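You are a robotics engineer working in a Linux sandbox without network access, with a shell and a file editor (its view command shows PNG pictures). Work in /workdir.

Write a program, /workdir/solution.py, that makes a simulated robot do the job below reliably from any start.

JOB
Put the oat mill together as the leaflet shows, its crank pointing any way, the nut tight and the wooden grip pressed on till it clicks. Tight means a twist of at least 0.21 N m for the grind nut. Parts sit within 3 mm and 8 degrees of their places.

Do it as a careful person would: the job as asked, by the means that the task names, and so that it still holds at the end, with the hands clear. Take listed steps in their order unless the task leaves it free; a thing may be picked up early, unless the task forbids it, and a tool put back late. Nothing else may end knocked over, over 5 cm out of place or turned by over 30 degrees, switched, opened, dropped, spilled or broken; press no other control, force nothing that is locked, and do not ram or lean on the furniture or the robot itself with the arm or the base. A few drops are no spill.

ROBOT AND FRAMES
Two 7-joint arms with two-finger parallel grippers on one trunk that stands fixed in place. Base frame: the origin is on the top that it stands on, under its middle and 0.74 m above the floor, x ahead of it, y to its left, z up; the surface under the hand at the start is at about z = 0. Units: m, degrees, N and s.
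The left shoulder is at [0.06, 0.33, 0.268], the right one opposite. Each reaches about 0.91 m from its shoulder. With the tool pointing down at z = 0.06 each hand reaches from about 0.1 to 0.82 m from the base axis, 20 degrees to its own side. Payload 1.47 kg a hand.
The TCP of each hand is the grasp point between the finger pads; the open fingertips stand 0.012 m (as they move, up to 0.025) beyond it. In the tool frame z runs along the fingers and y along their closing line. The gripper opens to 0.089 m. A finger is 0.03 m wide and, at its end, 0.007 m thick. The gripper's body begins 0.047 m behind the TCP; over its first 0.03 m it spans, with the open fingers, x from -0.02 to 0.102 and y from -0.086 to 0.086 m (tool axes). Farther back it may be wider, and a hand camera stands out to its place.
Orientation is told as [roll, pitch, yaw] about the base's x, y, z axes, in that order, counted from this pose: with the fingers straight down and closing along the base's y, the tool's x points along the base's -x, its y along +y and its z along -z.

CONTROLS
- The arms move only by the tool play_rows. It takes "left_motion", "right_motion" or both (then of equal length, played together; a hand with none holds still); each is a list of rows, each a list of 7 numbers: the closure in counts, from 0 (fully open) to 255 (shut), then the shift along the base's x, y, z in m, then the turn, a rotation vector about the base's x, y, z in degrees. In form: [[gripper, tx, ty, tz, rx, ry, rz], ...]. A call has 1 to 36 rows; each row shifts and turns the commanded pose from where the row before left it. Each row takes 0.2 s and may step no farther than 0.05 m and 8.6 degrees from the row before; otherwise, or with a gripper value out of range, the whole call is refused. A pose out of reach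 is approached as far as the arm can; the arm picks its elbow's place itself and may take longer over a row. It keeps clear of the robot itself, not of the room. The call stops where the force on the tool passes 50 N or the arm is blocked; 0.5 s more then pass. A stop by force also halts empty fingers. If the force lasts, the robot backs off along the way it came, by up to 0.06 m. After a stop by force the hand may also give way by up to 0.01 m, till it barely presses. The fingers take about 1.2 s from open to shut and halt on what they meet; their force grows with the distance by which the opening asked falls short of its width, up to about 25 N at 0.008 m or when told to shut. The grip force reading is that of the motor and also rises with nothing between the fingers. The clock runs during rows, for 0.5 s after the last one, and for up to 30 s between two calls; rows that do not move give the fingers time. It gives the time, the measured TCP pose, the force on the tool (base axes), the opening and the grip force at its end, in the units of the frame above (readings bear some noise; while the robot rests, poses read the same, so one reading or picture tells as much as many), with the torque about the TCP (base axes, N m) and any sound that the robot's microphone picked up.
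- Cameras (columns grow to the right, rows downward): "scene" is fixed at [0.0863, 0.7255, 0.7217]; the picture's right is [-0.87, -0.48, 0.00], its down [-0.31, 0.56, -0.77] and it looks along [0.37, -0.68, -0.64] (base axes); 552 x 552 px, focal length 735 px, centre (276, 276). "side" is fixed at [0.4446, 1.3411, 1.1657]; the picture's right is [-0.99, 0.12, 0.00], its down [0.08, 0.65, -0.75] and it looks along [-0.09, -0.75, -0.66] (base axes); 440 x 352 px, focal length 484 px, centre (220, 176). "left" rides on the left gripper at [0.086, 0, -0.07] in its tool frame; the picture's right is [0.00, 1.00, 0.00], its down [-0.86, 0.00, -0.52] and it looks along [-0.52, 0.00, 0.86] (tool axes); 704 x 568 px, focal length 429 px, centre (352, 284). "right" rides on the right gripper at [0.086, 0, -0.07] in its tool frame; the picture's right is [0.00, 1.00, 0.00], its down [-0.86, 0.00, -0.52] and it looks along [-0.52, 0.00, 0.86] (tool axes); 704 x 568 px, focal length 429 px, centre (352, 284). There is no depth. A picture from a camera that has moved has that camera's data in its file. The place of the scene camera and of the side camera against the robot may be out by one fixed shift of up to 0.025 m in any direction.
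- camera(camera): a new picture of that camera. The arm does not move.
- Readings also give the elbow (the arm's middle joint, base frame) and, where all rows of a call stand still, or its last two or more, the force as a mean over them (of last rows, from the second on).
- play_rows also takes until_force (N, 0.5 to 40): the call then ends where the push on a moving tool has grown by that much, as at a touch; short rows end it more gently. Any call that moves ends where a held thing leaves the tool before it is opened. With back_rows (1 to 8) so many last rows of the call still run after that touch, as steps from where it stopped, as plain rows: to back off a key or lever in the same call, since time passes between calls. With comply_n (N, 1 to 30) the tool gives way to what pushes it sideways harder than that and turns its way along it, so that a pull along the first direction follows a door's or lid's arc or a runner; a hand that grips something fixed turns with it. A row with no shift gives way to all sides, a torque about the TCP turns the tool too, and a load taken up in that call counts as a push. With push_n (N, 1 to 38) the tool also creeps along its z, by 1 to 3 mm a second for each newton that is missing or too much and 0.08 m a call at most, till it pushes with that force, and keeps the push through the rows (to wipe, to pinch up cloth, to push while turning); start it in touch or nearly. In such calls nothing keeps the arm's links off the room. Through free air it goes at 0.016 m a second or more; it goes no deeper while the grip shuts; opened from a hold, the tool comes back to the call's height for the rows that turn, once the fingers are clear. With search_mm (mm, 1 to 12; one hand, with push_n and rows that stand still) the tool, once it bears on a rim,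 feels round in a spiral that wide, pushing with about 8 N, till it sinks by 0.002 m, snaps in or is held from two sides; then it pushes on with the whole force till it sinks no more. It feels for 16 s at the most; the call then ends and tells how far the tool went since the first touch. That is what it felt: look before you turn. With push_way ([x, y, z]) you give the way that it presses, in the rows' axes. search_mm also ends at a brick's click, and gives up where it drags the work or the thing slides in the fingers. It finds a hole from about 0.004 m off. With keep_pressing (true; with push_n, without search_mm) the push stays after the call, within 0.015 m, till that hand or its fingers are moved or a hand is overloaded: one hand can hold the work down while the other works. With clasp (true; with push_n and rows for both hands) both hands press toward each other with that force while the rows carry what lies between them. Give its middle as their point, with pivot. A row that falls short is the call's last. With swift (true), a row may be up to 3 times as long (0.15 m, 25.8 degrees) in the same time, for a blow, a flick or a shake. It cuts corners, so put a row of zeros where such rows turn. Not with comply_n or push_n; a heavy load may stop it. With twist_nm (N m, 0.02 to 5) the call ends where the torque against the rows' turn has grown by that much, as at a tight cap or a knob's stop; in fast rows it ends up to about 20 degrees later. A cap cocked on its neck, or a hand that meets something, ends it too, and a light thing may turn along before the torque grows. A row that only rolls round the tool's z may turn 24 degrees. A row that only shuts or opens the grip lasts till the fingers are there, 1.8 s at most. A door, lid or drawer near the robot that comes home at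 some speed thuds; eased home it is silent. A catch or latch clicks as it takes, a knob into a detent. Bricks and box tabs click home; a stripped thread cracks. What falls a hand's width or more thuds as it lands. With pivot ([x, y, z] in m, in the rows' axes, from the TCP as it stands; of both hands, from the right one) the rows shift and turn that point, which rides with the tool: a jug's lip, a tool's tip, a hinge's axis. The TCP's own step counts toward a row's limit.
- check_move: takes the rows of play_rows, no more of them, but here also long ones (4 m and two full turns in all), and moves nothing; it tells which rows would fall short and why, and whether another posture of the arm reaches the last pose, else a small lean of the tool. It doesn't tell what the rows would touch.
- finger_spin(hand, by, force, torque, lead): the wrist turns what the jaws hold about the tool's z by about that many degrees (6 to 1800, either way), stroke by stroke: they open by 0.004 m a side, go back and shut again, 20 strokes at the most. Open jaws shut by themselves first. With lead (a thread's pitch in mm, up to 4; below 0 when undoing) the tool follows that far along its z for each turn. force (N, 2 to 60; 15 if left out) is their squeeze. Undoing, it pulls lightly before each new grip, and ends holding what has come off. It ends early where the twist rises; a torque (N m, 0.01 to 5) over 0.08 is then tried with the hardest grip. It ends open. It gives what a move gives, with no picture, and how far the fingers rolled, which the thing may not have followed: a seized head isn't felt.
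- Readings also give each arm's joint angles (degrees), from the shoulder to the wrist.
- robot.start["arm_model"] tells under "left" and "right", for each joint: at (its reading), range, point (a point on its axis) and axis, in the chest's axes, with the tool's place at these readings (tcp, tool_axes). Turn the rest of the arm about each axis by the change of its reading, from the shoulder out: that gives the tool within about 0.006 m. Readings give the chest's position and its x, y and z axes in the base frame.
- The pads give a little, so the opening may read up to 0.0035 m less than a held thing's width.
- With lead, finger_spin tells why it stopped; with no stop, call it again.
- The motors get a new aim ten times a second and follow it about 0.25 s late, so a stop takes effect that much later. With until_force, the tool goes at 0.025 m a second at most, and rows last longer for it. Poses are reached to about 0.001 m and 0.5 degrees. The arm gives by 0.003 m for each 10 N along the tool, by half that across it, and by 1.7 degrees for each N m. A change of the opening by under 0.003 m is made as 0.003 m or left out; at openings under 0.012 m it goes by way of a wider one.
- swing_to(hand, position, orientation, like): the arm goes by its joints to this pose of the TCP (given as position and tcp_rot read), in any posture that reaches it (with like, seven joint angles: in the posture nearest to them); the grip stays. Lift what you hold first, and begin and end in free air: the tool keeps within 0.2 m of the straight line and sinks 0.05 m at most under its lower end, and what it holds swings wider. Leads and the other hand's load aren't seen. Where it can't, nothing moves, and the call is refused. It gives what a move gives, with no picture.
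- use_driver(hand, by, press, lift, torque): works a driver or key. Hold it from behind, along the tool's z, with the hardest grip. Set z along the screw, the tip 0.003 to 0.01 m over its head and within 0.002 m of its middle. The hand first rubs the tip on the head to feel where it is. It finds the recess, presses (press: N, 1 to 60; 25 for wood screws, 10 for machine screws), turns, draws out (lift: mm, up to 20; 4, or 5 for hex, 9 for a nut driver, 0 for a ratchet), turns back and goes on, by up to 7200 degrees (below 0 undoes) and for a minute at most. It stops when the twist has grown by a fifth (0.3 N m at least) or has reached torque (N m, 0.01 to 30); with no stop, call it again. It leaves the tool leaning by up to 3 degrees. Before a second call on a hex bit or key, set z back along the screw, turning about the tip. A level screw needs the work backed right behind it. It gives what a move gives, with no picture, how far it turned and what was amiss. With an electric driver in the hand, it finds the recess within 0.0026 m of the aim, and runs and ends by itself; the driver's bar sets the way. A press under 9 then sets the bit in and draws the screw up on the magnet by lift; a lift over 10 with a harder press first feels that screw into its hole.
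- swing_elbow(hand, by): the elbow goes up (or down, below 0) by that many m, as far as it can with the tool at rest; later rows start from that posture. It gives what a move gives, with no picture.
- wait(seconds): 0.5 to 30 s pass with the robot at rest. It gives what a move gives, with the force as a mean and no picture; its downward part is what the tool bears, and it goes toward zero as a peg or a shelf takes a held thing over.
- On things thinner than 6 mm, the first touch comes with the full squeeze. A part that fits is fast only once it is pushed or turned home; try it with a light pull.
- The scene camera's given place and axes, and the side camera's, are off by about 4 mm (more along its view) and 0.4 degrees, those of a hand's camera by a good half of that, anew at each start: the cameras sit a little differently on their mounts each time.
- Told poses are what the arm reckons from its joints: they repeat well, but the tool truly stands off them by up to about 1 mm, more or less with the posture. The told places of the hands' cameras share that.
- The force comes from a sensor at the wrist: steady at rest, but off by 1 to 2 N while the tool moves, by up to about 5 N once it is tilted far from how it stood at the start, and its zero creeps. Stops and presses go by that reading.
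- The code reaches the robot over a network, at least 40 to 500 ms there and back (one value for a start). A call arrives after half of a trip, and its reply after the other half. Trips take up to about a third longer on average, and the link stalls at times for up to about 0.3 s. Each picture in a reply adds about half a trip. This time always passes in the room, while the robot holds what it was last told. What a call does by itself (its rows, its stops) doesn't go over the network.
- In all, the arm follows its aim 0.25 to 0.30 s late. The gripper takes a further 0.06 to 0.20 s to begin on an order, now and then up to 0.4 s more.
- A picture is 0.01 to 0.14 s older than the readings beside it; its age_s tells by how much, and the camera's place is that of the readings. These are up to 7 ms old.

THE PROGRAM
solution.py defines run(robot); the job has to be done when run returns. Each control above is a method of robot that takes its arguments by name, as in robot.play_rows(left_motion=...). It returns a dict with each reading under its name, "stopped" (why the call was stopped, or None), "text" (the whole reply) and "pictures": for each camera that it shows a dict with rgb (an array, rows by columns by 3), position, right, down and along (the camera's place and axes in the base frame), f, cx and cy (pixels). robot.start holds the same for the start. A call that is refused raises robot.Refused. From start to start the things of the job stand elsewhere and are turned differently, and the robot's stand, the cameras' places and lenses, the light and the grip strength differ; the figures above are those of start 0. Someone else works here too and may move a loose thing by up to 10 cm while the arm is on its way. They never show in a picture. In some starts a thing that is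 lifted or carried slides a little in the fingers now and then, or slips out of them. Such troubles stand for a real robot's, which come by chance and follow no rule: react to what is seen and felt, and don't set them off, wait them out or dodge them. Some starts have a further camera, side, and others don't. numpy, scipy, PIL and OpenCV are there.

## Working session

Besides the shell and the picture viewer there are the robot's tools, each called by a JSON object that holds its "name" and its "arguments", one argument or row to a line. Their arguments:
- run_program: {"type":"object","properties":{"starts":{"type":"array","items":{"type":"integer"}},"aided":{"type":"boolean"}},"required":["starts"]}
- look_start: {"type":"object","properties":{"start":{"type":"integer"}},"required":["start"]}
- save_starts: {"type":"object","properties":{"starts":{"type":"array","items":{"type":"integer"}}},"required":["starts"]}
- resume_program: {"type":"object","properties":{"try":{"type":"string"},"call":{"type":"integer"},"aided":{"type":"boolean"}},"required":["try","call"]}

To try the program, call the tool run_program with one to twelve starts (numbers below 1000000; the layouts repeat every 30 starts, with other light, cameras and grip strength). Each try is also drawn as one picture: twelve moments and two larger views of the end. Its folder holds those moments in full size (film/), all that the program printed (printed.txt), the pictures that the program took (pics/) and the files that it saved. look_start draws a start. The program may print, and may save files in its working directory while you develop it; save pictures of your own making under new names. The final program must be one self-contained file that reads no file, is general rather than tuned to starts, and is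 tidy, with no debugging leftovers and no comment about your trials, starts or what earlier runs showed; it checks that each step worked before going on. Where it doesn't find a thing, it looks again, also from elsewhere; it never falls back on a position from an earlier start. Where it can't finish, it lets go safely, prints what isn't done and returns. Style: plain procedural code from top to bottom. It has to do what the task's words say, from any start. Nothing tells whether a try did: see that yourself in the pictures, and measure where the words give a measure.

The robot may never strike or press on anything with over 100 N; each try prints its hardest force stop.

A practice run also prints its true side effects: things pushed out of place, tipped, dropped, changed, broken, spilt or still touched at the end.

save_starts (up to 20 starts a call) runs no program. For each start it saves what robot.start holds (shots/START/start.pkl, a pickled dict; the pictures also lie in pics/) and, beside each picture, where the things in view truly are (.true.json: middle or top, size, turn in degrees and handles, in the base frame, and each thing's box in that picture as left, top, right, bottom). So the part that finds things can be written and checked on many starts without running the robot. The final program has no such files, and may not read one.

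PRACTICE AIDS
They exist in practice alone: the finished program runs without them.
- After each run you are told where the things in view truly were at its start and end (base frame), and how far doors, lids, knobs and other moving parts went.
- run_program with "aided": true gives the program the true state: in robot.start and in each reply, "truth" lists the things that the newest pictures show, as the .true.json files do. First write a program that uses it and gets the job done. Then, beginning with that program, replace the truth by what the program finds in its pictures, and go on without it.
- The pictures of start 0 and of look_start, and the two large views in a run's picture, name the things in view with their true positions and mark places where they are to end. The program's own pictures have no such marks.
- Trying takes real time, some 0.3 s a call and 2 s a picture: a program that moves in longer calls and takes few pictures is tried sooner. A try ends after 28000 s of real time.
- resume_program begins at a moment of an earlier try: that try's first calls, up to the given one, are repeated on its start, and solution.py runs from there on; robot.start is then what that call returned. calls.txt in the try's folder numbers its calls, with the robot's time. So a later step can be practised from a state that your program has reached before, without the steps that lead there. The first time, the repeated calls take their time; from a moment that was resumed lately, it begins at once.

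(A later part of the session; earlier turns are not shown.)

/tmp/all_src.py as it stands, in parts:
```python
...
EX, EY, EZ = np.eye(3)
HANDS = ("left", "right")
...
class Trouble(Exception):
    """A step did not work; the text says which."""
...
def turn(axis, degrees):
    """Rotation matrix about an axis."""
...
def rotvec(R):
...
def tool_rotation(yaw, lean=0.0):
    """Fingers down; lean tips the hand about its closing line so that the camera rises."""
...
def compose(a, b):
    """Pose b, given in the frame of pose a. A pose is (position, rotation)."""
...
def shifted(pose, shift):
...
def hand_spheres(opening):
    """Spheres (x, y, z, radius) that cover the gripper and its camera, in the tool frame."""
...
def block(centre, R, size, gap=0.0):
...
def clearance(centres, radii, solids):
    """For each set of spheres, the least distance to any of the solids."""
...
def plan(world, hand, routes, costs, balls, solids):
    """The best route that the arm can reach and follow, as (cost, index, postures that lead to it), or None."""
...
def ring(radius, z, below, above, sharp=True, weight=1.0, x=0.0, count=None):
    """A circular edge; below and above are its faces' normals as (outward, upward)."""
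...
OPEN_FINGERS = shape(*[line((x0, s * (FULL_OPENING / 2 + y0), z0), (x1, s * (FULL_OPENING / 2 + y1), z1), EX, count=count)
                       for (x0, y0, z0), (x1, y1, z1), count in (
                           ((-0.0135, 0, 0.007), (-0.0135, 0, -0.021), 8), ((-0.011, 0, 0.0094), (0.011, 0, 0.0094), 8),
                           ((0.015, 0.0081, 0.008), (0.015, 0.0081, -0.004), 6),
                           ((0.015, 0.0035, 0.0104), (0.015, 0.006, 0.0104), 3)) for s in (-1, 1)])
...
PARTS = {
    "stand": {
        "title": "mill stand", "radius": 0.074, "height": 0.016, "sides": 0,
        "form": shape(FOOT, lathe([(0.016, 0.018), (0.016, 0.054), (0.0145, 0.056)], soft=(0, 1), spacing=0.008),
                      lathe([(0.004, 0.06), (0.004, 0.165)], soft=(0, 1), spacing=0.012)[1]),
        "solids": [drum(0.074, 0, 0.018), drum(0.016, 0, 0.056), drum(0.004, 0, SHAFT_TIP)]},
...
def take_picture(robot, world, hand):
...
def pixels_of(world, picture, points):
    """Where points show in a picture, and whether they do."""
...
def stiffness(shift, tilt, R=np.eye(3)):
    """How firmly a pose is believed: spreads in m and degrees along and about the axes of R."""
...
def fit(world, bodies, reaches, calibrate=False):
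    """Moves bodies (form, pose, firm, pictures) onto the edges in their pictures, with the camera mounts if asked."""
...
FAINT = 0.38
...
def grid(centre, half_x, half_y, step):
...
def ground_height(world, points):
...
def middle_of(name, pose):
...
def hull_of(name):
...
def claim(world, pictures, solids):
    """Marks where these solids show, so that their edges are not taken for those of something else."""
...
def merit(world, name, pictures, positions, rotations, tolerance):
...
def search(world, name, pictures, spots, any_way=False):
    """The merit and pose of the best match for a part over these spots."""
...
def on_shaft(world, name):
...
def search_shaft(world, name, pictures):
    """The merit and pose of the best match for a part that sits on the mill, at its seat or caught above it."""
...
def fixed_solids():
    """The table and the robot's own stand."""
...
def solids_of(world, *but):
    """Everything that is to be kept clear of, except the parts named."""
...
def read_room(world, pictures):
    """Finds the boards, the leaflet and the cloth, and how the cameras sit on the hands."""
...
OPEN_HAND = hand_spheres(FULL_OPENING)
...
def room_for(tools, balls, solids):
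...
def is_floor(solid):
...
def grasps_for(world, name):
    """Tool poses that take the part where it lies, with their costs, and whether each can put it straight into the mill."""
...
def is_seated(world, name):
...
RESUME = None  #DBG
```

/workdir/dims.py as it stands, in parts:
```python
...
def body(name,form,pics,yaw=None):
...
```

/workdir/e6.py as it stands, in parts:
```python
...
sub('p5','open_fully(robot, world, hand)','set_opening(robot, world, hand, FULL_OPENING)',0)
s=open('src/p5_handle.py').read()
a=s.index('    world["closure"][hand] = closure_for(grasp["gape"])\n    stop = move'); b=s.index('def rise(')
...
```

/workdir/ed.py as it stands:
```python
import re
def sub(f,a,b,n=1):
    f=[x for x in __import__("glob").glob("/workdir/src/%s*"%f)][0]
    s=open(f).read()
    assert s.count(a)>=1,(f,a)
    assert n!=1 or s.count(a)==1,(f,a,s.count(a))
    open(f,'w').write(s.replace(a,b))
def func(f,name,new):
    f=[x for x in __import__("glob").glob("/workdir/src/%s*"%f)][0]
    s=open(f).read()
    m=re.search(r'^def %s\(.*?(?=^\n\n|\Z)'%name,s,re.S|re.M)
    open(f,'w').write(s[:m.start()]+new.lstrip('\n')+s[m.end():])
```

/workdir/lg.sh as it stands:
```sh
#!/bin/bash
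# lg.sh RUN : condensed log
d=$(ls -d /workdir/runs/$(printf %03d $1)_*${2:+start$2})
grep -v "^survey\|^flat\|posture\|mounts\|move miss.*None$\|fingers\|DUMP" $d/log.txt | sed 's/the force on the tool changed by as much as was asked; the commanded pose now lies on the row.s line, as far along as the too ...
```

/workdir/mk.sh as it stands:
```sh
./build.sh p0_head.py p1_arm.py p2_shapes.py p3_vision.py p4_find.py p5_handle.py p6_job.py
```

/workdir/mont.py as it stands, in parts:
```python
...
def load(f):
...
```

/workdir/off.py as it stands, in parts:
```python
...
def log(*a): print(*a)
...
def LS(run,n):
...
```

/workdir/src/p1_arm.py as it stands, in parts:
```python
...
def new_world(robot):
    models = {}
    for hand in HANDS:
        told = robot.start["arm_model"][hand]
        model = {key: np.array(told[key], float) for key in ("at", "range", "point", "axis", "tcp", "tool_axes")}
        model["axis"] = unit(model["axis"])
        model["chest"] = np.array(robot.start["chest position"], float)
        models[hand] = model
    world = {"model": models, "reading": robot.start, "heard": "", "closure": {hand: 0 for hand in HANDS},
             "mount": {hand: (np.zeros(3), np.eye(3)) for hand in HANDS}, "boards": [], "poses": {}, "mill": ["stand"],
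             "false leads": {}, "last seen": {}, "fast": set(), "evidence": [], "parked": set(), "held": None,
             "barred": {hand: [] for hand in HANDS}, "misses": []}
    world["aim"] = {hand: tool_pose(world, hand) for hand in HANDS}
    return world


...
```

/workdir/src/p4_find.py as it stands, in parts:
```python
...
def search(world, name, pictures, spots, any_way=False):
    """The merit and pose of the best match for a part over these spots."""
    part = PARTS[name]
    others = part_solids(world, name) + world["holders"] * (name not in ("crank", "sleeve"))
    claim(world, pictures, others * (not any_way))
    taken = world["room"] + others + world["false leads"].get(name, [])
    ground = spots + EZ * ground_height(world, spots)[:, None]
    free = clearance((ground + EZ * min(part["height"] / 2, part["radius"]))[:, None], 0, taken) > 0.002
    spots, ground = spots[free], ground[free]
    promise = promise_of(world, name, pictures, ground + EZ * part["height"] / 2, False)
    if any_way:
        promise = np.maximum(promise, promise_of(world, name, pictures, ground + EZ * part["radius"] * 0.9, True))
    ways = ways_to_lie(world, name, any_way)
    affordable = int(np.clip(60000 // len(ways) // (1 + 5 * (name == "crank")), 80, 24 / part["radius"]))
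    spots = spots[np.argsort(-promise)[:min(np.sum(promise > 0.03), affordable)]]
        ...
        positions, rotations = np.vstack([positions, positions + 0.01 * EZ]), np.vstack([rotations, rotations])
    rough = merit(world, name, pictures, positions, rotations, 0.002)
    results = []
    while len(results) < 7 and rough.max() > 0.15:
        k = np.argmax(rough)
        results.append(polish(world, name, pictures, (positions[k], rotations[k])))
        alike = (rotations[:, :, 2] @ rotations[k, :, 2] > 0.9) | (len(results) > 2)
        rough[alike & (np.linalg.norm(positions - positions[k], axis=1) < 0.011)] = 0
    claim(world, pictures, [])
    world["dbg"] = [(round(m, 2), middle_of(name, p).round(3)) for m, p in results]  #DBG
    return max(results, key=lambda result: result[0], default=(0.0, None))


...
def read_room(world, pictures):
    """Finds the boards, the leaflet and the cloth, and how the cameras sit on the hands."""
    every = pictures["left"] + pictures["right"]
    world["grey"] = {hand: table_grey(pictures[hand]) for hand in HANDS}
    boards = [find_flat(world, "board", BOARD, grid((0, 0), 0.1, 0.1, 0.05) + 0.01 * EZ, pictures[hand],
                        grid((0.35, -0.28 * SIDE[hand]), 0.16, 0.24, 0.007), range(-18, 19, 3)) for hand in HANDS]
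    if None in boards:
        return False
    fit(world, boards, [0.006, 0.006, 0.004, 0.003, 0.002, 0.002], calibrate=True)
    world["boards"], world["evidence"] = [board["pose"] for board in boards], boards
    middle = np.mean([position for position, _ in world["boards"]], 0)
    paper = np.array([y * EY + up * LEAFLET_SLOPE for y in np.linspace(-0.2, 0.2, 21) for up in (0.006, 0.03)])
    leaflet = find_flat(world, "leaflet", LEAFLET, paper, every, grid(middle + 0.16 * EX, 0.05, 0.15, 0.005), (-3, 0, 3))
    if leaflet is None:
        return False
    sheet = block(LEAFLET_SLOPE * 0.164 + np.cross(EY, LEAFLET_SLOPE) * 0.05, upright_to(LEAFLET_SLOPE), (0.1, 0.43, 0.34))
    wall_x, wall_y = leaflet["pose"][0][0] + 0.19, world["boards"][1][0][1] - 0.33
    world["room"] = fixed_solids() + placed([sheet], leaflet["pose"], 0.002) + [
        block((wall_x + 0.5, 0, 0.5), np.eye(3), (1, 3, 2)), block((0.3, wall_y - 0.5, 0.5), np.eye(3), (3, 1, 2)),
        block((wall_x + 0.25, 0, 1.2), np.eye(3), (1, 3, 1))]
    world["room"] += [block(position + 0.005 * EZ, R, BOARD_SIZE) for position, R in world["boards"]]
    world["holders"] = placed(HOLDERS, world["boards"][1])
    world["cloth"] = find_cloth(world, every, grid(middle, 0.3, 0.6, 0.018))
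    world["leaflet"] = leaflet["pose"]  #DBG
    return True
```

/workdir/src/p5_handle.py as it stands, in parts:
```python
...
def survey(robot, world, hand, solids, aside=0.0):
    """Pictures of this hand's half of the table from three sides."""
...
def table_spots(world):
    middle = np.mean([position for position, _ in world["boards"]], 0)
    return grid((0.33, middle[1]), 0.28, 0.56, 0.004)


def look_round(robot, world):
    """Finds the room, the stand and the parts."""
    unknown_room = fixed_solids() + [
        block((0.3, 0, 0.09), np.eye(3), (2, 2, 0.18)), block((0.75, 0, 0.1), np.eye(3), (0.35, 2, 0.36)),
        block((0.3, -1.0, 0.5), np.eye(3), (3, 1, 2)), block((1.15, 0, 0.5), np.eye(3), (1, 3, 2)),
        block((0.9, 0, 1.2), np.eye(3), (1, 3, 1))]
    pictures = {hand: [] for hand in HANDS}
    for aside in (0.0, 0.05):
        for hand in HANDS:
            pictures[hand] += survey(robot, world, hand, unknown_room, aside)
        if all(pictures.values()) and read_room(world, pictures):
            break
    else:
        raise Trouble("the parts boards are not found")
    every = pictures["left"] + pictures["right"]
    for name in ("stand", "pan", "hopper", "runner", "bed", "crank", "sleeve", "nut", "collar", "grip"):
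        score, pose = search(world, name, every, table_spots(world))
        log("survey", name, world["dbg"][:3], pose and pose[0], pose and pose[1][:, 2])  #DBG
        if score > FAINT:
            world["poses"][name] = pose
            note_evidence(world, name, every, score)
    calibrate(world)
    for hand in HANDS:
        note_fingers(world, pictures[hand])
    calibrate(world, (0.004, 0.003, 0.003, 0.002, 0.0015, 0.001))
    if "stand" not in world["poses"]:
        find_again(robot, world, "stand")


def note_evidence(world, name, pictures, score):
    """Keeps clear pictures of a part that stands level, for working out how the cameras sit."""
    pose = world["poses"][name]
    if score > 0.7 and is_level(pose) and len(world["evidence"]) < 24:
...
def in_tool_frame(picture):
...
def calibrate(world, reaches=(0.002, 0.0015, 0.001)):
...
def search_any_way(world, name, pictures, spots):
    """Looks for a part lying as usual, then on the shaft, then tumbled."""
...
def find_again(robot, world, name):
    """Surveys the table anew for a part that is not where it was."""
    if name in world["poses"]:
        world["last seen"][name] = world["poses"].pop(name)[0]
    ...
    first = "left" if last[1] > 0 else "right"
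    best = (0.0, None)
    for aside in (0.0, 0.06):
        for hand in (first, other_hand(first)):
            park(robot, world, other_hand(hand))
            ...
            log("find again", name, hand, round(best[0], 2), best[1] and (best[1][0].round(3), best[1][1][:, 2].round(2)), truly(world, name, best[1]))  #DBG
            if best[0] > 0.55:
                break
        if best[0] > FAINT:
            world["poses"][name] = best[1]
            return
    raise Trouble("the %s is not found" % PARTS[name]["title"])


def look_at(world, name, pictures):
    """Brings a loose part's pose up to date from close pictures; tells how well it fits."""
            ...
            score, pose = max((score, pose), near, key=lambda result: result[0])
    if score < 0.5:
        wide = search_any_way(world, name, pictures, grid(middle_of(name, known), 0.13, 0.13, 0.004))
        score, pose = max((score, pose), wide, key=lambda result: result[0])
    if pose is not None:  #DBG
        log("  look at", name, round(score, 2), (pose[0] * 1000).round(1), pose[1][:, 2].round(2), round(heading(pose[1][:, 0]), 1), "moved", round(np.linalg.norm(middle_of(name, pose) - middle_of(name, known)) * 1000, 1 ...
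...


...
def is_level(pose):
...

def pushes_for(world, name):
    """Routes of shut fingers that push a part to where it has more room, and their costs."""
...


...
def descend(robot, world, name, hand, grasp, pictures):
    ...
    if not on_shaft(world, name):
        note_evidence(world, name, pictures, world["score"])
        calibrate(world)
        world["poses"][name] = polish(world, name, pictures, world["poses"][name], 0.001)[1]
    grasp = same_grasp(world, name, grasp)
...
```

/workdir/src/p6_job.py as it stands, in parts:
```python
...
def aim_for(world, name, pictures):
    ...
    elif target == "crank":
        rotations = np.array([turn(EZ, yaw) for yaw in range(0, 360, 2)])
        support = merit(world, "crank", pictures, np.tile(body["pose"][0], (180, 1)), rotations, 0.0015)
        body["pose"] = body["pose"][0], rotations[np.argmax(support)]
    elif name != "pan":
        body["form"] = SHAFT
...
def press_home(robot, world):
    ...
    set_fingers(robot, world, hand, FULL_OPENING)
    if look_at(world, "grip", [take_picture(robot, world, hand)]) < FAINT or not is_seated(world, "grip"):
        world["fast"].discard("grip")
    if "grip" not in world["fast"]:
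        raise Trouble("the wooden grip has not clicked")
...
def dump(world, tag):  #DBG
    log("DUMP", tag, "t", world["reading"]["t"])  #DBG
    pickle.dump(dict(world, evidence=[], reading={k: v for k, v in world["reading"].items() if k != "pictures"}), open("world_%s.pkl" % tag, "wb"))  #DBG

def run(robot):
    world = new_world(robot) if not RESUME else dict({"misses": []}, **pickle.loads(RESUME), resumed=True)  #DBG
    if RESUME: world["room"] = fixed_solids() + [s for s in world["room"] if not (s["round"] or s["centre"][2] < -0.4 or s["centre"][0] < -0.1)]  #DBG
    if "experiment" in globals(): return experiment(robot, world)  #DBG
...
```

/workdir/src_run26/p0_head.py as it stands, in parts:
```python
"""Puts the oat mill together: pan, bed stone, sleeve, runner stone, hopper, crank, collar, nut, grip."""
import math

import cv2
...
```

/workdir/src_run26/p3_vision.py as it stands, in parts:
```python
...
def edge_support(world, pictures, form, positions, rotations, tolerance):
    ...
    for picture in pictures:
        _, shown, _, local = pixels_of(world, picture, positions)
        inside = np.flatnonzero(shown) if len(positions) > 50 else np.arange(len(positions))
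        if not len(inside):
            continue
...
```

```bash
cd /workdir && grep -h "look at\|find again" runs/02[5-9]*/log.txt | python3 -c "
import sys,re,collections
import numpy as np
good=collections.defaultdict(list);bad=collections.defaultdict(list)
for l in sys.stdin:
    m=re.search(r'(look at|find again) (\w+) (?:left |right )?([-\d.]+).*ERR \[([^\]]*)\]',l)
    if not m:
        m2=re.search(r'(look at|find again) (\w+) (?:left |right )?([-\d.]+)',l)
        if m2: bad[m2.group(1)[:4]+' '+m2.group(2)+' (not in truth)'].append(float(m2.group(3)))
        continue
    e=np.linalg.norm([float(x) for x in m.group(4).split()])
    (good if e<5 else bad)[m.group(1)[:4]+' '+m.group(2)].append(float(m.group(3)))
for k in sorted(good): v=np.sort(good[k]); print('good',k,len(v),v[:6],np.median(v))
for k in sorted(bad): print('bad',k,sorted(bad[k]))
"; cat t_b.py; ls runs | tail -14
```

```text
good find collar 8 [0.77 0.86 0.86 0.87 0.87 0.9 ] 0.87
good find runner 1 [0.9] 0.9
good look bed 68 [0.65 0.68 0.69 0.7  0.7  0.71] 0.96
good look collar 265 [0.67 0.67 0.69 0.7  0.7  0.71] 0.9
good look crank 51 [0.62 0.63 0.64 0.65 0.65 0.66] 0.8
good look grip 232 [0.46 0.47 0.49 0.49 0.49 0.5 ] 0.73
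good look hopper 70 [0.74 0.75 0.75 0.77 0.78 0.78] 0.92
good look nut 88 [0.59 0.61 0.61 0.61 0.62 0.62] 0.79
good look pan 67 [0.58 0.6  0.6  0.61 0.64 0.65] 0.88
good look runner 81 [0.61 0.64 0.65 0.67 0.67 0.68] 0.97
good look sleeve 57 [0.56 0.61 0.62 0.63 0.63 0.63] 0.98
bad find collar [0.45, 0.47, 0.53, 0.56, 0.57, 0.57, 0.58, 0.58, 0.59, 0.89]
bad look collar [0.43, 0.45, 0.49, 0.49, 0.49, 0.5, 0.5, 0.51, 0.52, 0.53, 0.53, 0.53, 0.54, 0.54, 0.54, 0.55, 0.56, 0.56, 0.56, 0.56, 0.56, 0.56, 0.57, 0.57, 0.57, 0.57, 0.57, 0.57, 0.58, 0.58, 0.58, 0.58, 0.58, 0.59, 0.59, 0.59, 0.59, 0.59, 0.59, 0.6, 0.6, 0.6, 0.6, 0.6, 0.6, 0.61, 0.61, 0.61, 0.62, 0.62, 0.62, 0.62, 0.62, 0.62, 0.62, 0.62, 0.62, 0.62, 0.62, 0.63, 0.63, 0.63, 0.63, 0.63, 0.63, 0.63, 0.63, 0.64, 0.64, 0.64, 0.64, 0.64, 0.64, 0.64, 0.64, 0.64, 0.65, 0.65, 0.65, 0.65, 0.65, 0.65, 0.65, 0.66, 0.66, 0.66, 0.66, 0.66, 0.66, 0.67, 0.67, 0.67, 0.67, 0.67, 0.67, 0.67, 0.67, 0.67, 0.68, 0.68, 0.68, 0.68, 0.68, 0.68, 0.68, 0.69, 0.69, 0.69, 0.69, 0.7, 0.7, 0.7, 0.71, 0.71, 0.71, 0.71, 0.71, 0.71, 0.71, 0.71, 0.72, 0.72, 0.73, 0.73, 0.73, 0.73, 0.73, 0.73, 0.73, 0.74, 0.74, 0.74, 0.75, 0.75, 0.75, 0.75, 0.75, 0.76, 0.76, 0.76, 0.76, 0.77, 0.77, 0.77, 0.77, 0.79, 0.79, 0.79, 0.8, 0.8, 0.81, 0.81, 0.82, 0.82]
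bad look grip [0.4, 0.59, 0.61, 0.68]
bad look runner [0.51, 0.56]
exec(open('off.py').read())
import time
w=pickle.load(open('runs/026_start8/world_collar.pkl','rb'))
w["room"] = fixed_solids() + [s for s in w["room"] if not (s["round"] or s["centre"][2] < -0.4 or s["centre"][0] < -0.1)]
name='collar'
for pose in (w['poses'][name], (np.array([0.1628,-0.3468,0.0055]),upright_to(np.array([-0.44,-0.01,0.9]))), (np.array([0.157,-0.3468,0.0]),np.eye(3))):
    w['poses'][name]=pose
    t=time.time(); grasps=grasps_for(w,name); print(len(grasps),time.time()-t)
    if not grasps: continue
    lift=0.085
    routes = [[over(grasp, up) for up in (lift, lift / 2, 0)] for grasp in grasps]
    costs, solids = np.array([grasp["cost"] for grasp in grasps]), solids_of(w)
    for g in sorted(grasps,key=lambda g:g['cost'])[:12]: print(g['kind'],round(g['cost'],2),g['direct'],g['tool'][1][:,2].round(2),g['tool'][1][:,0].round(2),g['gape'],(compose(invert(g['tool']),(middle_of(name,pose),np.eye(3)))[0]*1000).round(1))
    for op in (FULL_OPENING,gape_for(name)):
        t=time.time();p=plan(w,'right',routes,costs,hand_spheres(op),solids);print(p and (p[0],grasps[p[1]]['kind'],p[2]),time.time()-t)
027_start8
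028_start8
029_start10
029_start15
029_start17
029_start19
029_start21
029_start22
029_start23
029_start26
029_start27
029_start28
029_start8
029_start9
```

```bash
cd /workdir && W=200 ./lg.sh 29 21 | sed -n '/===== grip/,$p' | grep -v "picture\|lower\|in hand\|fitting room" | head -90
```

```text
===== grip t 788.6
 look at grip 0.93 [ 267.9 -378.4 21.2] [0.99 0.02 0.14] 0.0 moved 6.5 ERR [-1.3 0.9 0.4] tilt 81/82
 look at grip 0.64 [ 267.9 -378.3 21.2] [0.99 0.01 0.14] -1.6 moved 0.0 ERR [-1.2 0.9 0.4] tilt 81/82
 look at grip 0.72 [ 269.3 -380.3 21.2] [0.99 0.02 0.14] 1.0 moved 2.3 ERR [ 0.1 -1. 0.4] tilt 81/82
 grasp grip right (180, 50, True) direct False 6.97 of 30 total 7.31 [ 37. -10. -44. 143. -10. 77. -0.] 0.0887
 look at grip 0.71 [ 269.6 -380.2 21.2] [0.99 0.02 0.14] 1.2 moved 0.4 ERR [ 0.5 -0.9 0.4] tilt 82/82
 look at grip 0.75 [ 270. -380.1 21.1] [0.99 0.02 0.14] 0.6 moved 0.4 ERR [ 0.8 -0.8 0.3] tilt 82/82
 at grasp None 0.71 1.0 [1. 0.5 0.2]
 closed 0.026 [0.9 0.4 0.1] hold [-15.908 0. 33.3219] was y 0.5983181888624123
 lifted 0.026 [0.6 0.3 0. ]
 set down grip lean 51 tilt 0.0 64
 look at grip 0.72 [ 330.6 -379.2 10. ] [0. 0. 1.] -0.0 moved 0.4 ERR [-0.4 -1.2 -0. ] tilt 0/0
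 grasp grip right (315, 0, True) direct True 0.5 of 455 total 1.02 [ 43. -51. -54. 160. -45. 64. -110.] 0.0887
 look at grip 0.63 [ 330.8 -380. 9.9] [-0.05 0.09 0.99] 0.2 moved 0.8 ERR [-0.9 -0.5 -0.1] tilt 5/0
 look at grip 0.66 [ 329.9 -377.6 10. ] [0. 0. 1.] -0.1 moved 0.9 ERR [-1.1 0.4 -0. ] tilt 0/0
 at grasp None 0.84 0.7 [0.4 0.3 0. ]
 closed 0.0255 [0.5 0.4 0.1] hold [-0.0502 -0. 34.9104] was y -0.0503610379662886
 lifted 0.0255 [ 0.4 0.2 -0.5]
 mill [(0.88, array([-0.8, 0.9, 0. ])), (0.32, array([ 2.4, -5.6, 0. ]))]
 aim crank 0.07 [329.0617 -71.6979 127.9822] [ 0.2806 0.2031 -0.0178] -0.1 -31.6
 mill [(0.86, array([-0.6, -0. , -0. ])), (0.76, array([-0.6, 0. , -0. ]))]
 aim crank 0.68 [329.2316 -71.7763 128.7253] [ 0.7759 -0.0629 0.7253] -30.5 -0.1
 mill [(0.88, array([-0.8, 0.2, 0. ])), (0.41, array([ 2.6, -5.5, 0. ]))]
 aim crank 0.1 [328.8098 -71.5761 128.1538] [0.3802 0.0297 0.1538] 0.1 -30.5
 mill [(0.86, array([ 0. , -0.4, -0. ])), (0.76, array([ 0. , -0.4, -0. ]))]
 aim crank 0.66 [329.5483 -71.7901 128.6853] [0.7286 0.2112 0.6853] -30.6 0.1
MISHAP the wooden grip can't be lined up
 set down grip lean 0 tilt 0.0 80
 look at grip 0.71 [ 330. -379. 10.] [0. 0. 1.] -0.0 moved 1.2 ERR [-0. 1. -0.] tilt 0/0
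 grasp grip right (300, 0, True) direct True 0.5 of 454 total 0.84 [ 43. -51. -55. 160. -45. 64. -95.] 0.0887
 look at grip 0.62 [ 329.8 -378.9 10. ] [0. 0. 1.] -0.0 moved 0.2 ERR [-0.2 1.1 0. ] tilt 0/0
 look at grip 0.69 [ 329.8 -379. 10. ] [0. 0. 1.] -0.0 moved 0.0 ERR [-0.2 1. -0. ] tilt 0/0
 at grasp None 0.86 0.5 [-0.1 0.3 -0.3]
 closed 0.0255 [ 0. 0.4 -0.1] hold [ 0.3345 -0. 35.2031] was y -0.348824734775946
 lifted 0.0255 [ 0.4 0.3 -0.6]
 mill [(0.86, array([0.4, 0.5, 0. ])), (0.75, array([1.8, 0.4, 0. ]))]
 mill [(0.84, array([ 0.8, -0.3, -0. ])), (0.72, array([ 2.2, -0.2, -0. ]))]
 aim crank 0.68 [331.0791 -71.6683 128.4675] [ 0.4031 -0.0847 0.4675] -30.9 -30.6
 SEARCH ['the right tool went since the first touch: [-0.0008, -0.0003, -0.0156]', 'r2: it sank and bears again, or is held from two sides'] [ 388.4328 -105.4954 135.8321]
 mill [(0.7, array([ 0.1, -0.4, -0. ])), (0.6, array([ 0.1, -0.3, -0. ]))]
 on shaft [(0.84, 135.0), (0.84, 135.1)]
 look at grip 0.84 [ 388.1 -105.7 135. ] [ 0. -0. 1.] 0.0 moved 1.0 ERR [ 0.1 0.3 -2. ] tilt 0/0
 mill [(0.67, array([-0.1, -0.2, -0. ])), (0.57, array([-0.1, -0.2, -0. ]))]
 on shaft [(0.76, 135.0), (0.76, 134.9)]
 look at grip 0.76 [ 388.1 -105.6 135. ] [ 0. -0. 1.] 0.0 moved 0.1 ERR [ 0.1 0.4 -2. ] tilt 0/0
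 press [ 0.1 -0.1 0.6] [ 388.6 -105.8 192.4] 
 press [-1.4 -1.4 6.2] [ 389.1 -105.5 192.2] 
 press [-1.8 -1.6 10.6] [ 389.1 -105.4 192.1] 
 press [-1.8 -1.6 15. ] [ 389.1 -105.3 192. ] 
 press [-2.3 -0.7 18.1] [ 389.6 -105.4 191.8] 
 press [-1.8 -1.1 21.5] [ 389. -105.7 190.8] snap
 mill [(0.75, array([-0.1, 0. , -0. ])), (0.65, array([-0.1, 0. , -0. ]))]
 on shaft [(0.44, 134.9), (0.43, 132.5)]
 on shaft [(0.44, 134.9), (0.43, 132.5)]
 look at grip 0.59 [ 368.6 -134.1 11.2] [ 0.57 -0.81 0.14] -59.8 moved 144.0 ERR [ -10.2 -42. -137.6] tilt 81/0
MISHAP the wooden grip has not clicked
 on shaft [(0.35, 135.5), (0.48, 138.6)]
 look at grip 0.68 [465.6 -44.9 11.2] [ 0.69 -0.72 0.14] -48.5 moved 134.1 ERR [ 88.6 48.7 -137.6] tilt 81/0
 grasp grip right (15, -50, True) direct False 9.63 of 5 total 10.21 [ -43. 28. 65. 126. 13. 45. -130.] 0.0887
 on shaft [(0.51, 135.1), (0.52, 136.0)]
 look at grip 0.51 [ 387.5 -105.3 135.1] [-0. -0. 1.] -0.0 moved 171.1 ERR [-0.5 -0.3 0.1] tilt 0/0
 mill [(0.87, array([-0. , 0.3, -0. ])), (0.77, array([-0. , 0.3, -0. ]))]
 on shaft [(0.88, 134.9), (0.88, 133.8)]
 look at grip 0.88 [ 387.5 -104.2 134.9] [0. 0. 1.] -0.0 moved 1.1 ERR [-0.5 0.8 -0.1] tilt 0/0
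 press [ 0.1 -0.8 0.7] [ 388. -104.7 191.4] snap
 mill [(0.96, array([-0.1, 0.4, -0. ])), (0.85, array([-0.1, 0.4, -0. ]))]
 on shaft [(0.93, 134.9), (0.93, 133.4)]
 look at grip 0.93 [ 387.1 -104.1 134.9] [-0. 0. 1.] 0.0 moved 0.4 ERR [-0.9 1. -0.1] tilt 0/0
```

```bash
cd /workdir && grep "look at\|find again" runs/02[5-9]*/log.txt | python3 -c "
import sys,re,collections
import numpy as np
for l in sys.stdin:
    m=re.search(r'(look at|find again) (\w+) (?:left |right )?([-\d.]+).*ERR \[([^\]]*)\]',l)
    if not m: 
        if 'start22' not in l: print(l[:200].strip())
        continue
    e=np.linalg.norm([float(x) for x in m.group(4).split()])
    p=re.search(r'\[([^\]]*)\]',l).group(1).split(); p=np.array([float(x.strip(',')) for x in p]); 
    if 'look' in l: p/=1000
    if e>=5 and p[1]<0.56: print(re.sub(' +',' ',l[5:190].strip()))
" | head -60
```

```text
026_start3/log.txt: look at grip 0.4 [ 297.6 -203.8 15.9] [ 0.03 -0.84 0.54] -89.9 moved 126.8 ERR [-144. -126.3 11.5] tilt 57/84
026_start6/log.txt: look at grip 0.61 [ 275.8 -360.2 16.7] [ 0.84 -0.41 0.36] -30.6 moved 9.4 ERR [-6.8 2.2 -0.5] tilt 68/82
029_start21/log.txt: look at grip 0.59 [ 368.6 -134.1 11.2] [ 0.57 -0.81 0.14] -59.8 moved 144.0 ERR [ -10.2 -42. -137.6] tilt 81/0
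029_start21/log.txt: look at grip 0.68 [465.6 -44.9 11.2] [ 0.69 -0.72 0.14] -48.5 moved 134.1 ERR [ 88.6 48.7 -137.6] tilt 81/0Traceback (most recent call last):
  File "<string>", line 10, in <module>
    p=re.search(r'\[([^\]]*)\]',l).group(1).split(); p=np.array([float(x.strip(',')) for x in p]);
                                                                 ~~~~~^^^^^^^^^^^^^^
ValueError: could not convert string to float: ''
```

```bash
cd /workdir && python3 pic.py 29:22 66 67 68 78 && cat runs/029_start22/printed.txt | head -20
```

```text
Mishap: the beige runner stone can't be put on with this hold
Mishap: the beige runner stone is not in the fingers
Mishap: the white collar is not in the fingers
Mishap: the fingers can't get round the white collar
Mishap: the fingers can't get round the white collar
Mishap: the fingers can't get round the white collar
Mishap: the fingers can't get round the white collar
Mishap: the fingers can't get round the white collar
Mishap: the fingers can't get round the white collar
Stopped, as the fingers can't get round the white collar. Not done: white collar, grind nut, wooden grip.
```

View /workdir/v/a.png

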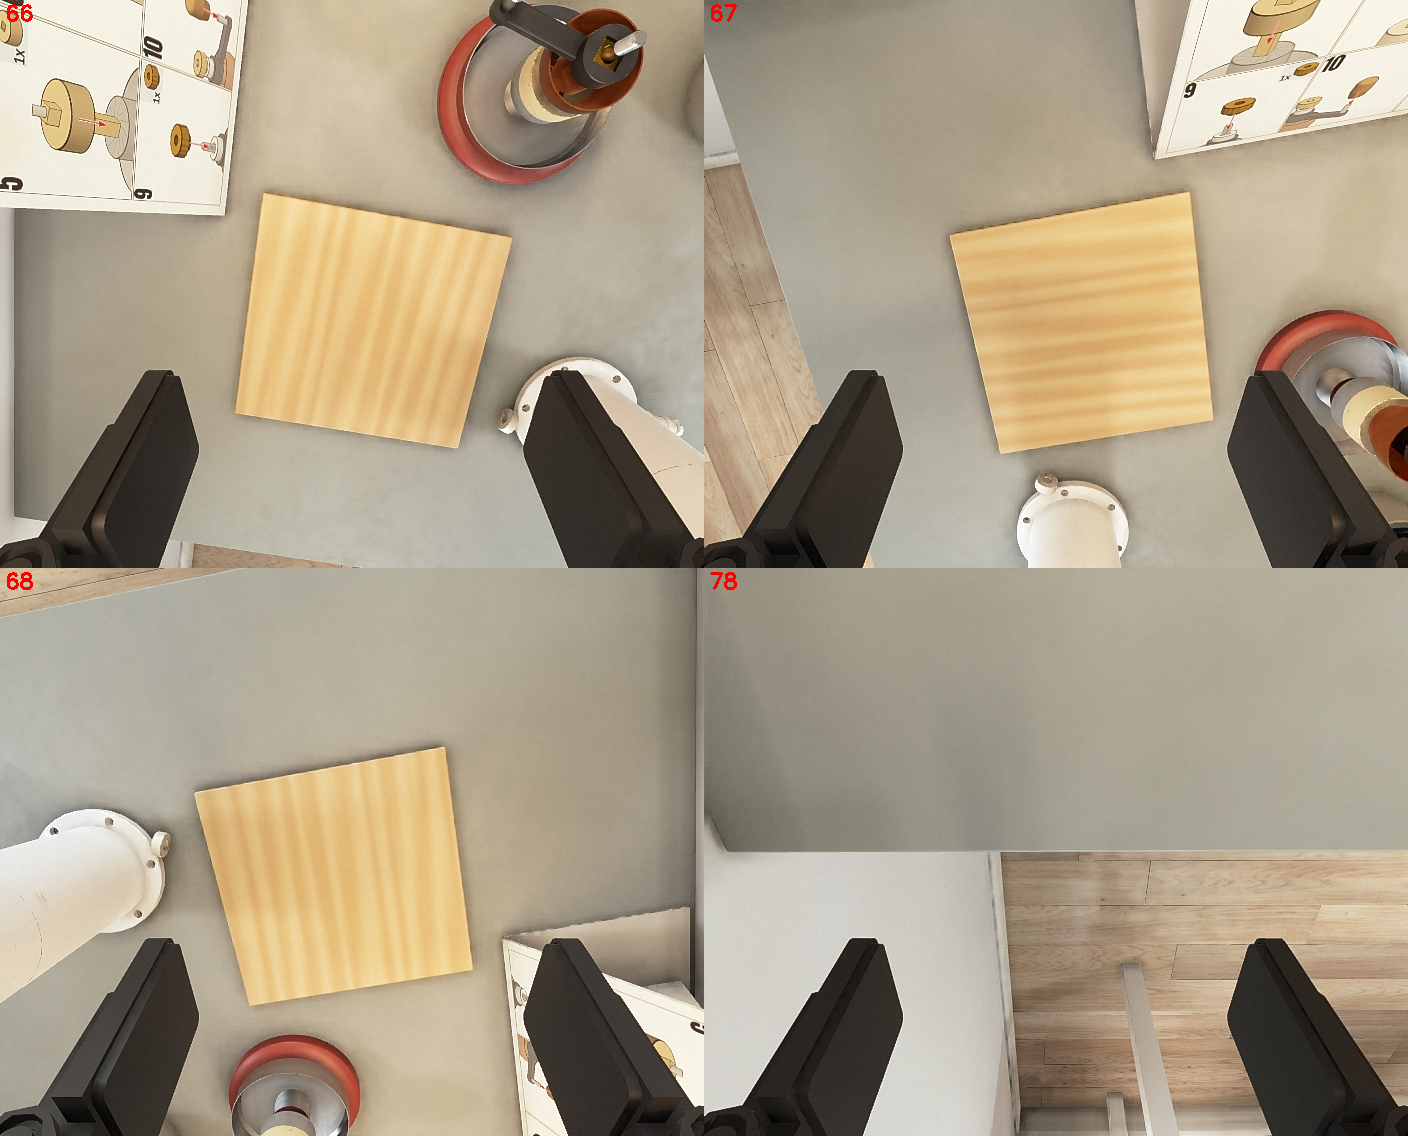

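```bash
cd /workdir && cp -r src src_run29 && cat > e1.py <<'E'
from ed import *
# 1: calibration only at the survey
func('p5','look_round','''
def look_round(robot, world):
    """Finds the room, the stand and the parts, and works out from them how the cameras sit on the hands."""
    unknown_room = fixed_solids() + [
        block((0.3, 0, 0.09), np.eye(3), (2, 2, 0.18)), block((0.75, 0, 0.1), np.eye(3), (0.35, 2, 0.36)),
        block((0.3, -1.0, 0.5), np.eye(3), (3, 1, 2)), block((1.15, 0, 0.5), np.eye(3), (1, 3, 2)),
        block((0.9, 0, 1.2), np.eye(3), (1, 3, 1))]
    pictures = {hand: [] for hand in HANDS}
    for aside in (0.0, 0.05):
        for hand in HANDS:
            pictures[hand] += survey(robot, world, hand, unknown_room, aside)
        bodies = all(pictures.values()) and read_room(world, pictures)
        if bodies:
            break
    else:
        raise Trouble("the parts boards are not found")
    every = pictures["left"] + pictures["right"]
    for name in ("stand", "pan", "hopper", "runner", "bed", "crank", "sleeve", "nut", "collar", "grip"):
        score, pose = search(world, name, every, table_spots(world))
        log("survey", name, world["dbg"][:3], pose and pose[0], pose and pose[1][:, 2])  #DBG
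        if score > FAINT:
            world["poses"][name] = pose
        if score > 0.7 and is_level(pose):
            bodies.append({"form": PARTS[name]["form"], "pose": pose, "pictures": every,
                           "firm": stiffness((0.005, 0.005, 0.0001), (0.02, 0.02, 4))})
    fit(world, bodies, (0.002, 0.0015, 0.001), calibrate=True)
    bodies += [own_fingers(pictures[hand]) for hand in HANDS]
    fit(world, bodies, (0.004, 0.003, 0.003, 0.002, 0.0015, 0.001), calibrate=True)
    log("  mounts", [(world["mount"][h][0] * 1000, np.degrees(rotvec(world["mount"][h][1]))) for h in HANDS])  #DBG
    if "stand" not in world["poses"]:
        find_again(robot, world, "stand")
''')
s=open('src/p5_handle.py').read()
import re
for n in ('note_evidence','calibrate'):
    s=re.sub(r'^def %s\(.*?\n\n\n'%n,'',s,flags=re.S|re.M,count=1)
open('src/p5_handle.py','w').write(s)
func('p5','note_fingers','''
def own_fingers(pictures):
    """One hand's open fingers as a body to be fitted in that hand's pictures."""
    pictures = [dict(in_tool_frame(picture), fingers=0 * picture["fingers"]) for picture in pictures]
    return {"form": OPEN_FINGERS, "pose": (np.zeros(3), np.eye(3)), "pictures": pictures, "firm": stiffness(0.0002, 0.05)}
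''')
sub('p5','''        note_evidence(world, name, pictures, world["score"])
        calibrate(world)
''','')
sub('p1','"evidence": [], ','')
sub('p6','dict(world, evidence=[], reading','dict(world, reading')
sub('p4','''    """Finds the boards, the leaflet and the cloth, and how the cameras sit on the hands."""''','''    """Finds the boards, the leaflet and the cloth; gives the boards as fitted bodies, or None if something is missing."""''')
sub('p4','''    if None in boards:
        return False''','''    if None in boards:
        return None''')
sub('p4','''    if leaflet is None:
        return False''','''    if leaflet is None:
        return None''')
sub('p4','world["boards"], world["evidence"] = [board["pose"] for board in boards], boards','world["boards"] = [board["pose"] for board in boards]')
sub('p4','''#DBG
    return True''','''#DBG
    return boards''')
# 2: search only on the table, right up to the columns
sub('p4','''    world["holders"] = placed''','''    world["off table"] = [block((0.3, middle[1] + 1.02, 0), np.eye(3), (3, 1, 1)), block((-0.55, 0, 0), np.eye(3), (1, 3, 1))]
    world["holders"] = placed''')
sub('p4','''    taken = world["room"] + others + world["false leads"].get(name, [])
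''','''    barred = world["off table"] + world["false leads"].get(name, [])
    taken = [dict(solid, gap=0.0) for solid in world["room"]] + others + barred
''')
sub('p4','''    claim(world, pictures, [])
    world["dbg"]''','''    claim(world, pictures, [])
    results = [(score, pose) for score, pose in results if clearance(middle_of(name, pose)[None, None], 0, barred)[0] > 0]
    world["dbg"]''')
sub('p5','return grid((0.33, middle[1]), 0.28, 0.56, 0.004)','return grid((0.32, middle[1]), 0.32, 0.6, 0.004)')
sub('p5','''            if best[0] > 0.55:
                break
        if best[0] > FAINT:
            world["poses"][name] = best[1]
            return
    raise''','''            if best[0] > 0.68:
                break
        if best[0] > enough:
            world["poses"][name] = best[1]
            return
    world["false leads"].pop(name, None)
    raise''')
sub('p5','''    best = (0.0, None)
    for aside in (0.0, 0.06):''','''    best = (0.0, None)
    for aside, enough in ((0.0, 0.5), (0.07, FAINT)):''')
sub('p5','''    if score < 0.5:
        wide = search_any_way(world, name, pictures, grid(middle_of(name, known), 0.13, 0.13, 0.004))
        score, pose = max((score, pose), wide, key=lambda result: result[0])
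''','''    if score < (FAINT if on_shaft(world, name) else 0.55):
        wide = search_any_way(world, name, pictures, grid(middle_of(name, known), 0.13, 0.13, 0.004))
        far = wide[1] is not None and np.linalg.norm(middle_of(name, wide[1]) - middle_of(name, known)) > 0.025
        if wide[0] > max(score + 0.1 * far, 0.5 * far):
            score, pose = wide
''')
sub('p3','''        _, shown, _, local = pixels_of(world, picture, positions)
        inside = np.flatnonzero(shown) if len(positions) > 50 else np.arange(len(positions))
''','''        pixels, shown, _, local = pixels_of(world, picture, positions)
        inside = np.flatnonzero(shown) if len(positions) > 200 else np.arange(len(positions))
''')
sub('p3','pixels, shown, _, local = pixels_of(world, picture, positions)','_, shown, _, local = pixels_of(world, picture, positions)')
# 4: the grip
sub('p6','''        rotations = np.array([turn(EZ, yaw) for yaw in range(0, 360, 2)])
        support = merit(world, "crank", pictures, np.tile(body["pose"][0], (180, 1)), rotations, 0.0015)
        body["pose"] = body["pose"][0], rotations[np.argmax(support)]
''','''        swung = np.arange(-180, 180, 2)
        rotations = np.array([turn(EZ, angle) @ body["pose"][1] for angle in swung])
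        support = merit(world, "crank", pictures, np.tile(body["pose"][0], (len(swung), 1)), rotations, 0.0015)
        body["pose"] = body["pose"][0], rotations[np.argmax(support - np.minimum(np.abs(swung) * 0.004, 0.12))]
''')
sub('p6','''    if look_at(world, "grip", [take_picture(robot, world, hand)]) < FAINT or not is_seated(world, "grip"):
        world["fast"].discard("grip")
''','''    score, world["poses"]["grip"] = search_shaft(world, "grip", [take_picture(robot, world, hand)])
    if score < 0.3 or not is_seated(world, "grip"):
        world["fast"].discard("grip")
''')
sub('p6','''    if RESUME: world["room"] =''','''    if RESUME: world.setdefault("off table", [block((0.3, np.mean([b[0][1] for b in world["boards"]]) + 1.02, 0), np.eye(3), (3, 1, 1)), block((-0.55, 0, 0), np.eye(3), (1, 3, 1))])  #DBG
    if RESUME: world["room"] =''')
E
python3 e1.py && ./mk.sh && grep -h "on shaft" runs/029_start22/log.txt | tail -30 | tr '\n' ' ' | cut -c1-1500
cat >> off.py <<'E'
def UP(w):
    w.setdefault("off table", [block((0.3, np.mean([b[0][1] for b in w["boards"]]) + 1.02, 0), np.eye(3), (3, 1, 1)), block((-0.55, 0, 0), np.eye(3), (1, 3, 1))]); w.setdefault("misses",[])
    w["room"] = fixed_solids() + [s for s in w["room"] if not (s["round"] or s["centre"][2] < -0.4 or s["centre"][0] < -0.1)]
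    return w
E
cat > t_c.py <<'E'
exec(open('off.py').read())
import time
ps=[LS((29,22),n) for n in (66,67,68)]
w=UP(ps[0][1]); ps=[p for p,_ in ps]; w['poses'].pop('collar',None)
t=time.time(); r=search_any_way(w,'collar',ps,table_spots(w)); print(r,w['dbg'],time.time()-t)
print(w['boards'][0][0],w['boards'][1][0])
E
python3 t_c.py
```

```text
    on shaft [(0.0, 144.0), (0.0, 144.0)]     on shaft [(0.0, 144.0), (0.0, 144.0)]     on shaft [(0.0, 144.0), (0.0, 144.0)]     on shaft [(0.0, 144.0), (0.0, 144.0)]     on shaft [(0.0, 144.0), (0.0, 144.0)]     on shaft [(0.0, 144.0), (0.0, 144.0)]     on shaft [(0.0, 144.0), (0.0, 144.0)]     on shaft [(0.0, 144.0), (0.0, 144.0)]     on shaft [(0.0, 144.0), (0.0, 144.0)]     on shaft [(0.0, 144.0), (0.0, 144.0)]     on shaft [(0.0, 144.0), (0.0, 144.0)]     on shaft [(0.0, 144.0), (0.0, 144.0)]     on shaft [(0.0, 144.0), (0.0, 144.0)]     on shaft [(0.0, 144.0), (0.0, 144.0)]     on shaft [(0.0, 144.0), (0.0, 144.0)]     on shaft [(0.0, 144.0), (0.0, 144.0)]     on shaft [(0.0, 144.0), (0.0, 144.0)]     on shaft [(0.0, 144.0), (0.0, 144.0)]     on shaft [(0.0, 144.0), (0.0, 144.0)]     on shaft [(0.0, 144.0), (0.0, 144.0)]     on shaft [(0.0, 144.0), (0.0, 144.0)]     on shaft [(0.0, 144.0), (0.0, 144.0)]     on shaft [(0.0, 144.0), (0.0, 144.0)]     on shaft [(0.0, 144.0), (0.0, 144.0)]     on shaft [(0.0, 144.0), (0.0, 144.0)]     on shaft [(0.0, 144.0), (0.0, 144.0)]     on shaft [(0.0, 144.0), (0.0, 144.0)]     on shaft [(0.0, 144.0), (0.0, 144.0)]     on shaft [(0.0, 144.0), (0.0, 144.0)]     on shaft [(0.0, 144.0), (0.0, 144.0)] 
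    on shaft [(0.08, 144.0), (0.07, 154.3)]
(np.float64(0.5769782276353641), (array([0.1344, 0.3471, 0.012 ]), array([[-0.0338, -0.3945, -0.9183],
       [ 0.0242, -0.9189,  0.3938],
       [-0.9991, -0.009 ,  0.0406]]))) [(np.float64(0.64), array([0.13 , 0.349, 0.012])), (np.float64(0.5), array([0.121, 0.37 , 0.013])), (np.float64(0.61), array([0.12 , 0.372, 0.013])), (np.float64(0.58), array([0.127, 0.35 , 0.013])), (np.float64(0.49), array([0.129, 0.349, 0.011])), (np.float64(0.44), array([0.238, 0.001, 0.032])), (np.float64(0.54), array([0.093, 0.272, 0.012]))] 3.174530029296875
[0.2932 0.2758 0.0001] [ 0.293  -0.2748 -0.0003]
```

```bash
cd /workdir && cat > e2.py <<'E'
from ed import *
func('p5','pushes_for','''
def pushing_poses(top):
    """Poses of shut fingers that stand right behind the origin, to push a thing of this height along x; with costs."""
    balls, poses = hand_spheres(0), []
    for yaw, roll, pitch, high in itertools.product((0, 90, 180, 270), (-40, -25, 0, 25, 40), (-35, -15, 0, 20, 40),
                                                    (0.002, 0.012)):
        R = turn(EX, roll) @ turn(EY, -pitch) @ tool_rotation(yaw)
        centres = balls[:, :3] @ R.T
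        lift = high - (centres[:, 2] - balls[:, 3]).min()
        pushing = centres[centres[:, 2] + lift < top - 0.001]
        if len(pushing) and R[2, 2] < -0.6:
            front = pushing[pushing[:, 0] > pushing[:, 0].max() - 0.002]
            right, left = front[:, 1].min() - 0.0035, front[:, 1].max() + 0.0035
            for aside, handicap in (((left + right) / 2, 0), (left, 1.5), (right, 1.5)):
                cost = handicap + (abs(roll) + abs(pitch)) / 40 + high * 100 + 0.01 / (left - right)
                poses.append(((np.array([-front[:, 0].max() - 0.0035, -aside, lift]), R), cost))
    return poses


def pushes_for(world, name):
    """Routes of shut fingers that push a part to where it has more room, and their costs."""
    pose, balls = world["poses"][name], hand_spheres(0)
    hull, others = hull_of(name) @ pose[1].T + pose[0], solids_of(world, name)
    ground = ground_height(world, hull.mean(0)[None])[0]
    centre = hull.mean(0) * (1, 1, 0) + EZ * ground
    blocking = [solid for solid in others if not is_floor(solid) or solid["centre"][2] > ground]
    now = clearance(hull[None], 0, blocking)[0]
    funnel = np.vstack([ring(r, z, (0, 1), (0, 1), count=16)[:, :3] for r, z in ((0.022, 0.005), (0.04, 0.01), (0.07, 0.04))])
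    fingers, routes, costs = pushing_poses(hull[:, 2].max() - ground), [], []
    for R in (turn(EZ, angle) for angle in range(0, 360, 15) if fingers):
        way = R[:, 0]
        starts = [compose((centre + way * (((hull - centre) @ way).min() - 0.006), R), tool) for tool, _ in fingers]
        room = np.min([room_for([shifted(start, EZ * up) for start in starts], balls, solids_of(world))
                       for up in (0, 0.02, 0.06)], 0)
        for length in (0.025, 0.05, 0.08, 0.11):
            fine, end = np.flatnonzero(room > 0.0005), centre + way * length
            room[fine] = np.min([room[fine]] + [room_for([shifted(starts[k], way * (length + more)) for k in fine], balls, others)
                                                for more in (-0.01, 0.006)], 0)
            sweep = clearance(hull + np.linspace(0, length, 12)[:, None, None] * way, 0, blocking).min()
            crowding = np.mean(clearance((end + funnel)[:, None], 0, blocking + world["cloth"]) < 0.004)
            cost = crowding * 30 + length * 8 + max(min(now, 0.002) - sweep - 0.001, 0) * 700
            cost += np.linalg.norm(np.maximum(np.abs(end[:2] - (0.35, 0)) - (0.1, 0.36), 0)) * 30
            for k in np.flatnonzero(room > 0.0005):
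                routes.append([shifted(starts[k], EZ * 0.06), starts[k], shifted(starts[k], way * (length + 0.006))])
                costs.append(cost + fingers[k][1] + max(0.002 - room[k], 0) * 500)
    return routes, np.array(costs)
''')
sub('p0','import math\n','import itertools\nimport math\n')
E
python3 e2.py && ./mk.sh && W=200 ./lg.sh 29 19 | tail -30; ls runs/029_start19/*.pkl | grep world; cat > t_b.py <<'E'
exec(open('off.py').read())
import time
w=UP(pickle.load(open('runs/029_start28/world_collar.pkl','rb')))
name='collar'
print(w['poses'][name],w['boards'][1])
for d,a in ((0.0875,0),(0.0875,-30),(0.0875,40),(0.093,0),(0.085,0),(0.083,-20)):
    p=np.array([0.06,-0.33,0])+turn(EZ,a)@EX*d
    w['poses'][name]=(p,np.eye(3))
    t=time.time(); grasps=grasps_for(w,name); routes,costs=pushes_for(w,name); print(d,a,len(grasps),len(routes),time.time()-t)
    if not len(routes): continue
    t=time.time();p=plan(w,'right',routes,costs,OPEN_HAND,solids_of(w))
    if p: r=routes[p[1]]; print('   ',p[0],costs[p[1]],r[1][0],r[2][0],r[1][1][:,2],r[1][1][:,0],time.time()-t)
E
python3 t_b.py
```

```text
 picture 1 left t 2.9 cpu 1 20:49:43
 picture 2 left t 6.0 cpu 1 20:49:46
 picture 3 left t 9.3 cpu 1 20:49:49
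 picture 4 right t 15.7 cpu 1 20:49:55
 picture 5 right t 18.4 cpu 1 20:49:57
 picture 6 right t 22.8 cpu 1 20:50:02
(array([ 0.217 , -0.2943,  0.0065]), array([[-0.8484,  0.0041, -0.5293],
       [ 0.0006, -1.    , -0.0088],
       [-0.5294, -0.0078,  0.8484]])) (array([ 0.3433, -0.3249, -0.    ]), array([[ 1.    , -0.0021, -0.0001],
       [ 0.0021,  1.    , -0.0001],
       [ 0.0001,  0.0001,  1.    ]]))
0.0875 0 0 0 2.3947248458862305
0.0875 -30 0 0 1.6871862411499023
0.0875 40 0 0 2.4932117462158203
0.093 0 0 118 2.2914466857910156
  posture right 10.91 9.17 [-13. -19.   5. 165.  -4.  74. -96.] path 1
    10.912649889539617 9.168571428571454 [ 0.1675 -0.3635  0.024 ] [ 0.1675 -0.2475  0.024 ] [-0.6428  0.     -0.766 ] [ 0.  1. -0.] 0.18351149559020996
0.085 0 0 0 2.3020989894866943
0.083 -20 0 0 1.9556589126586914
```

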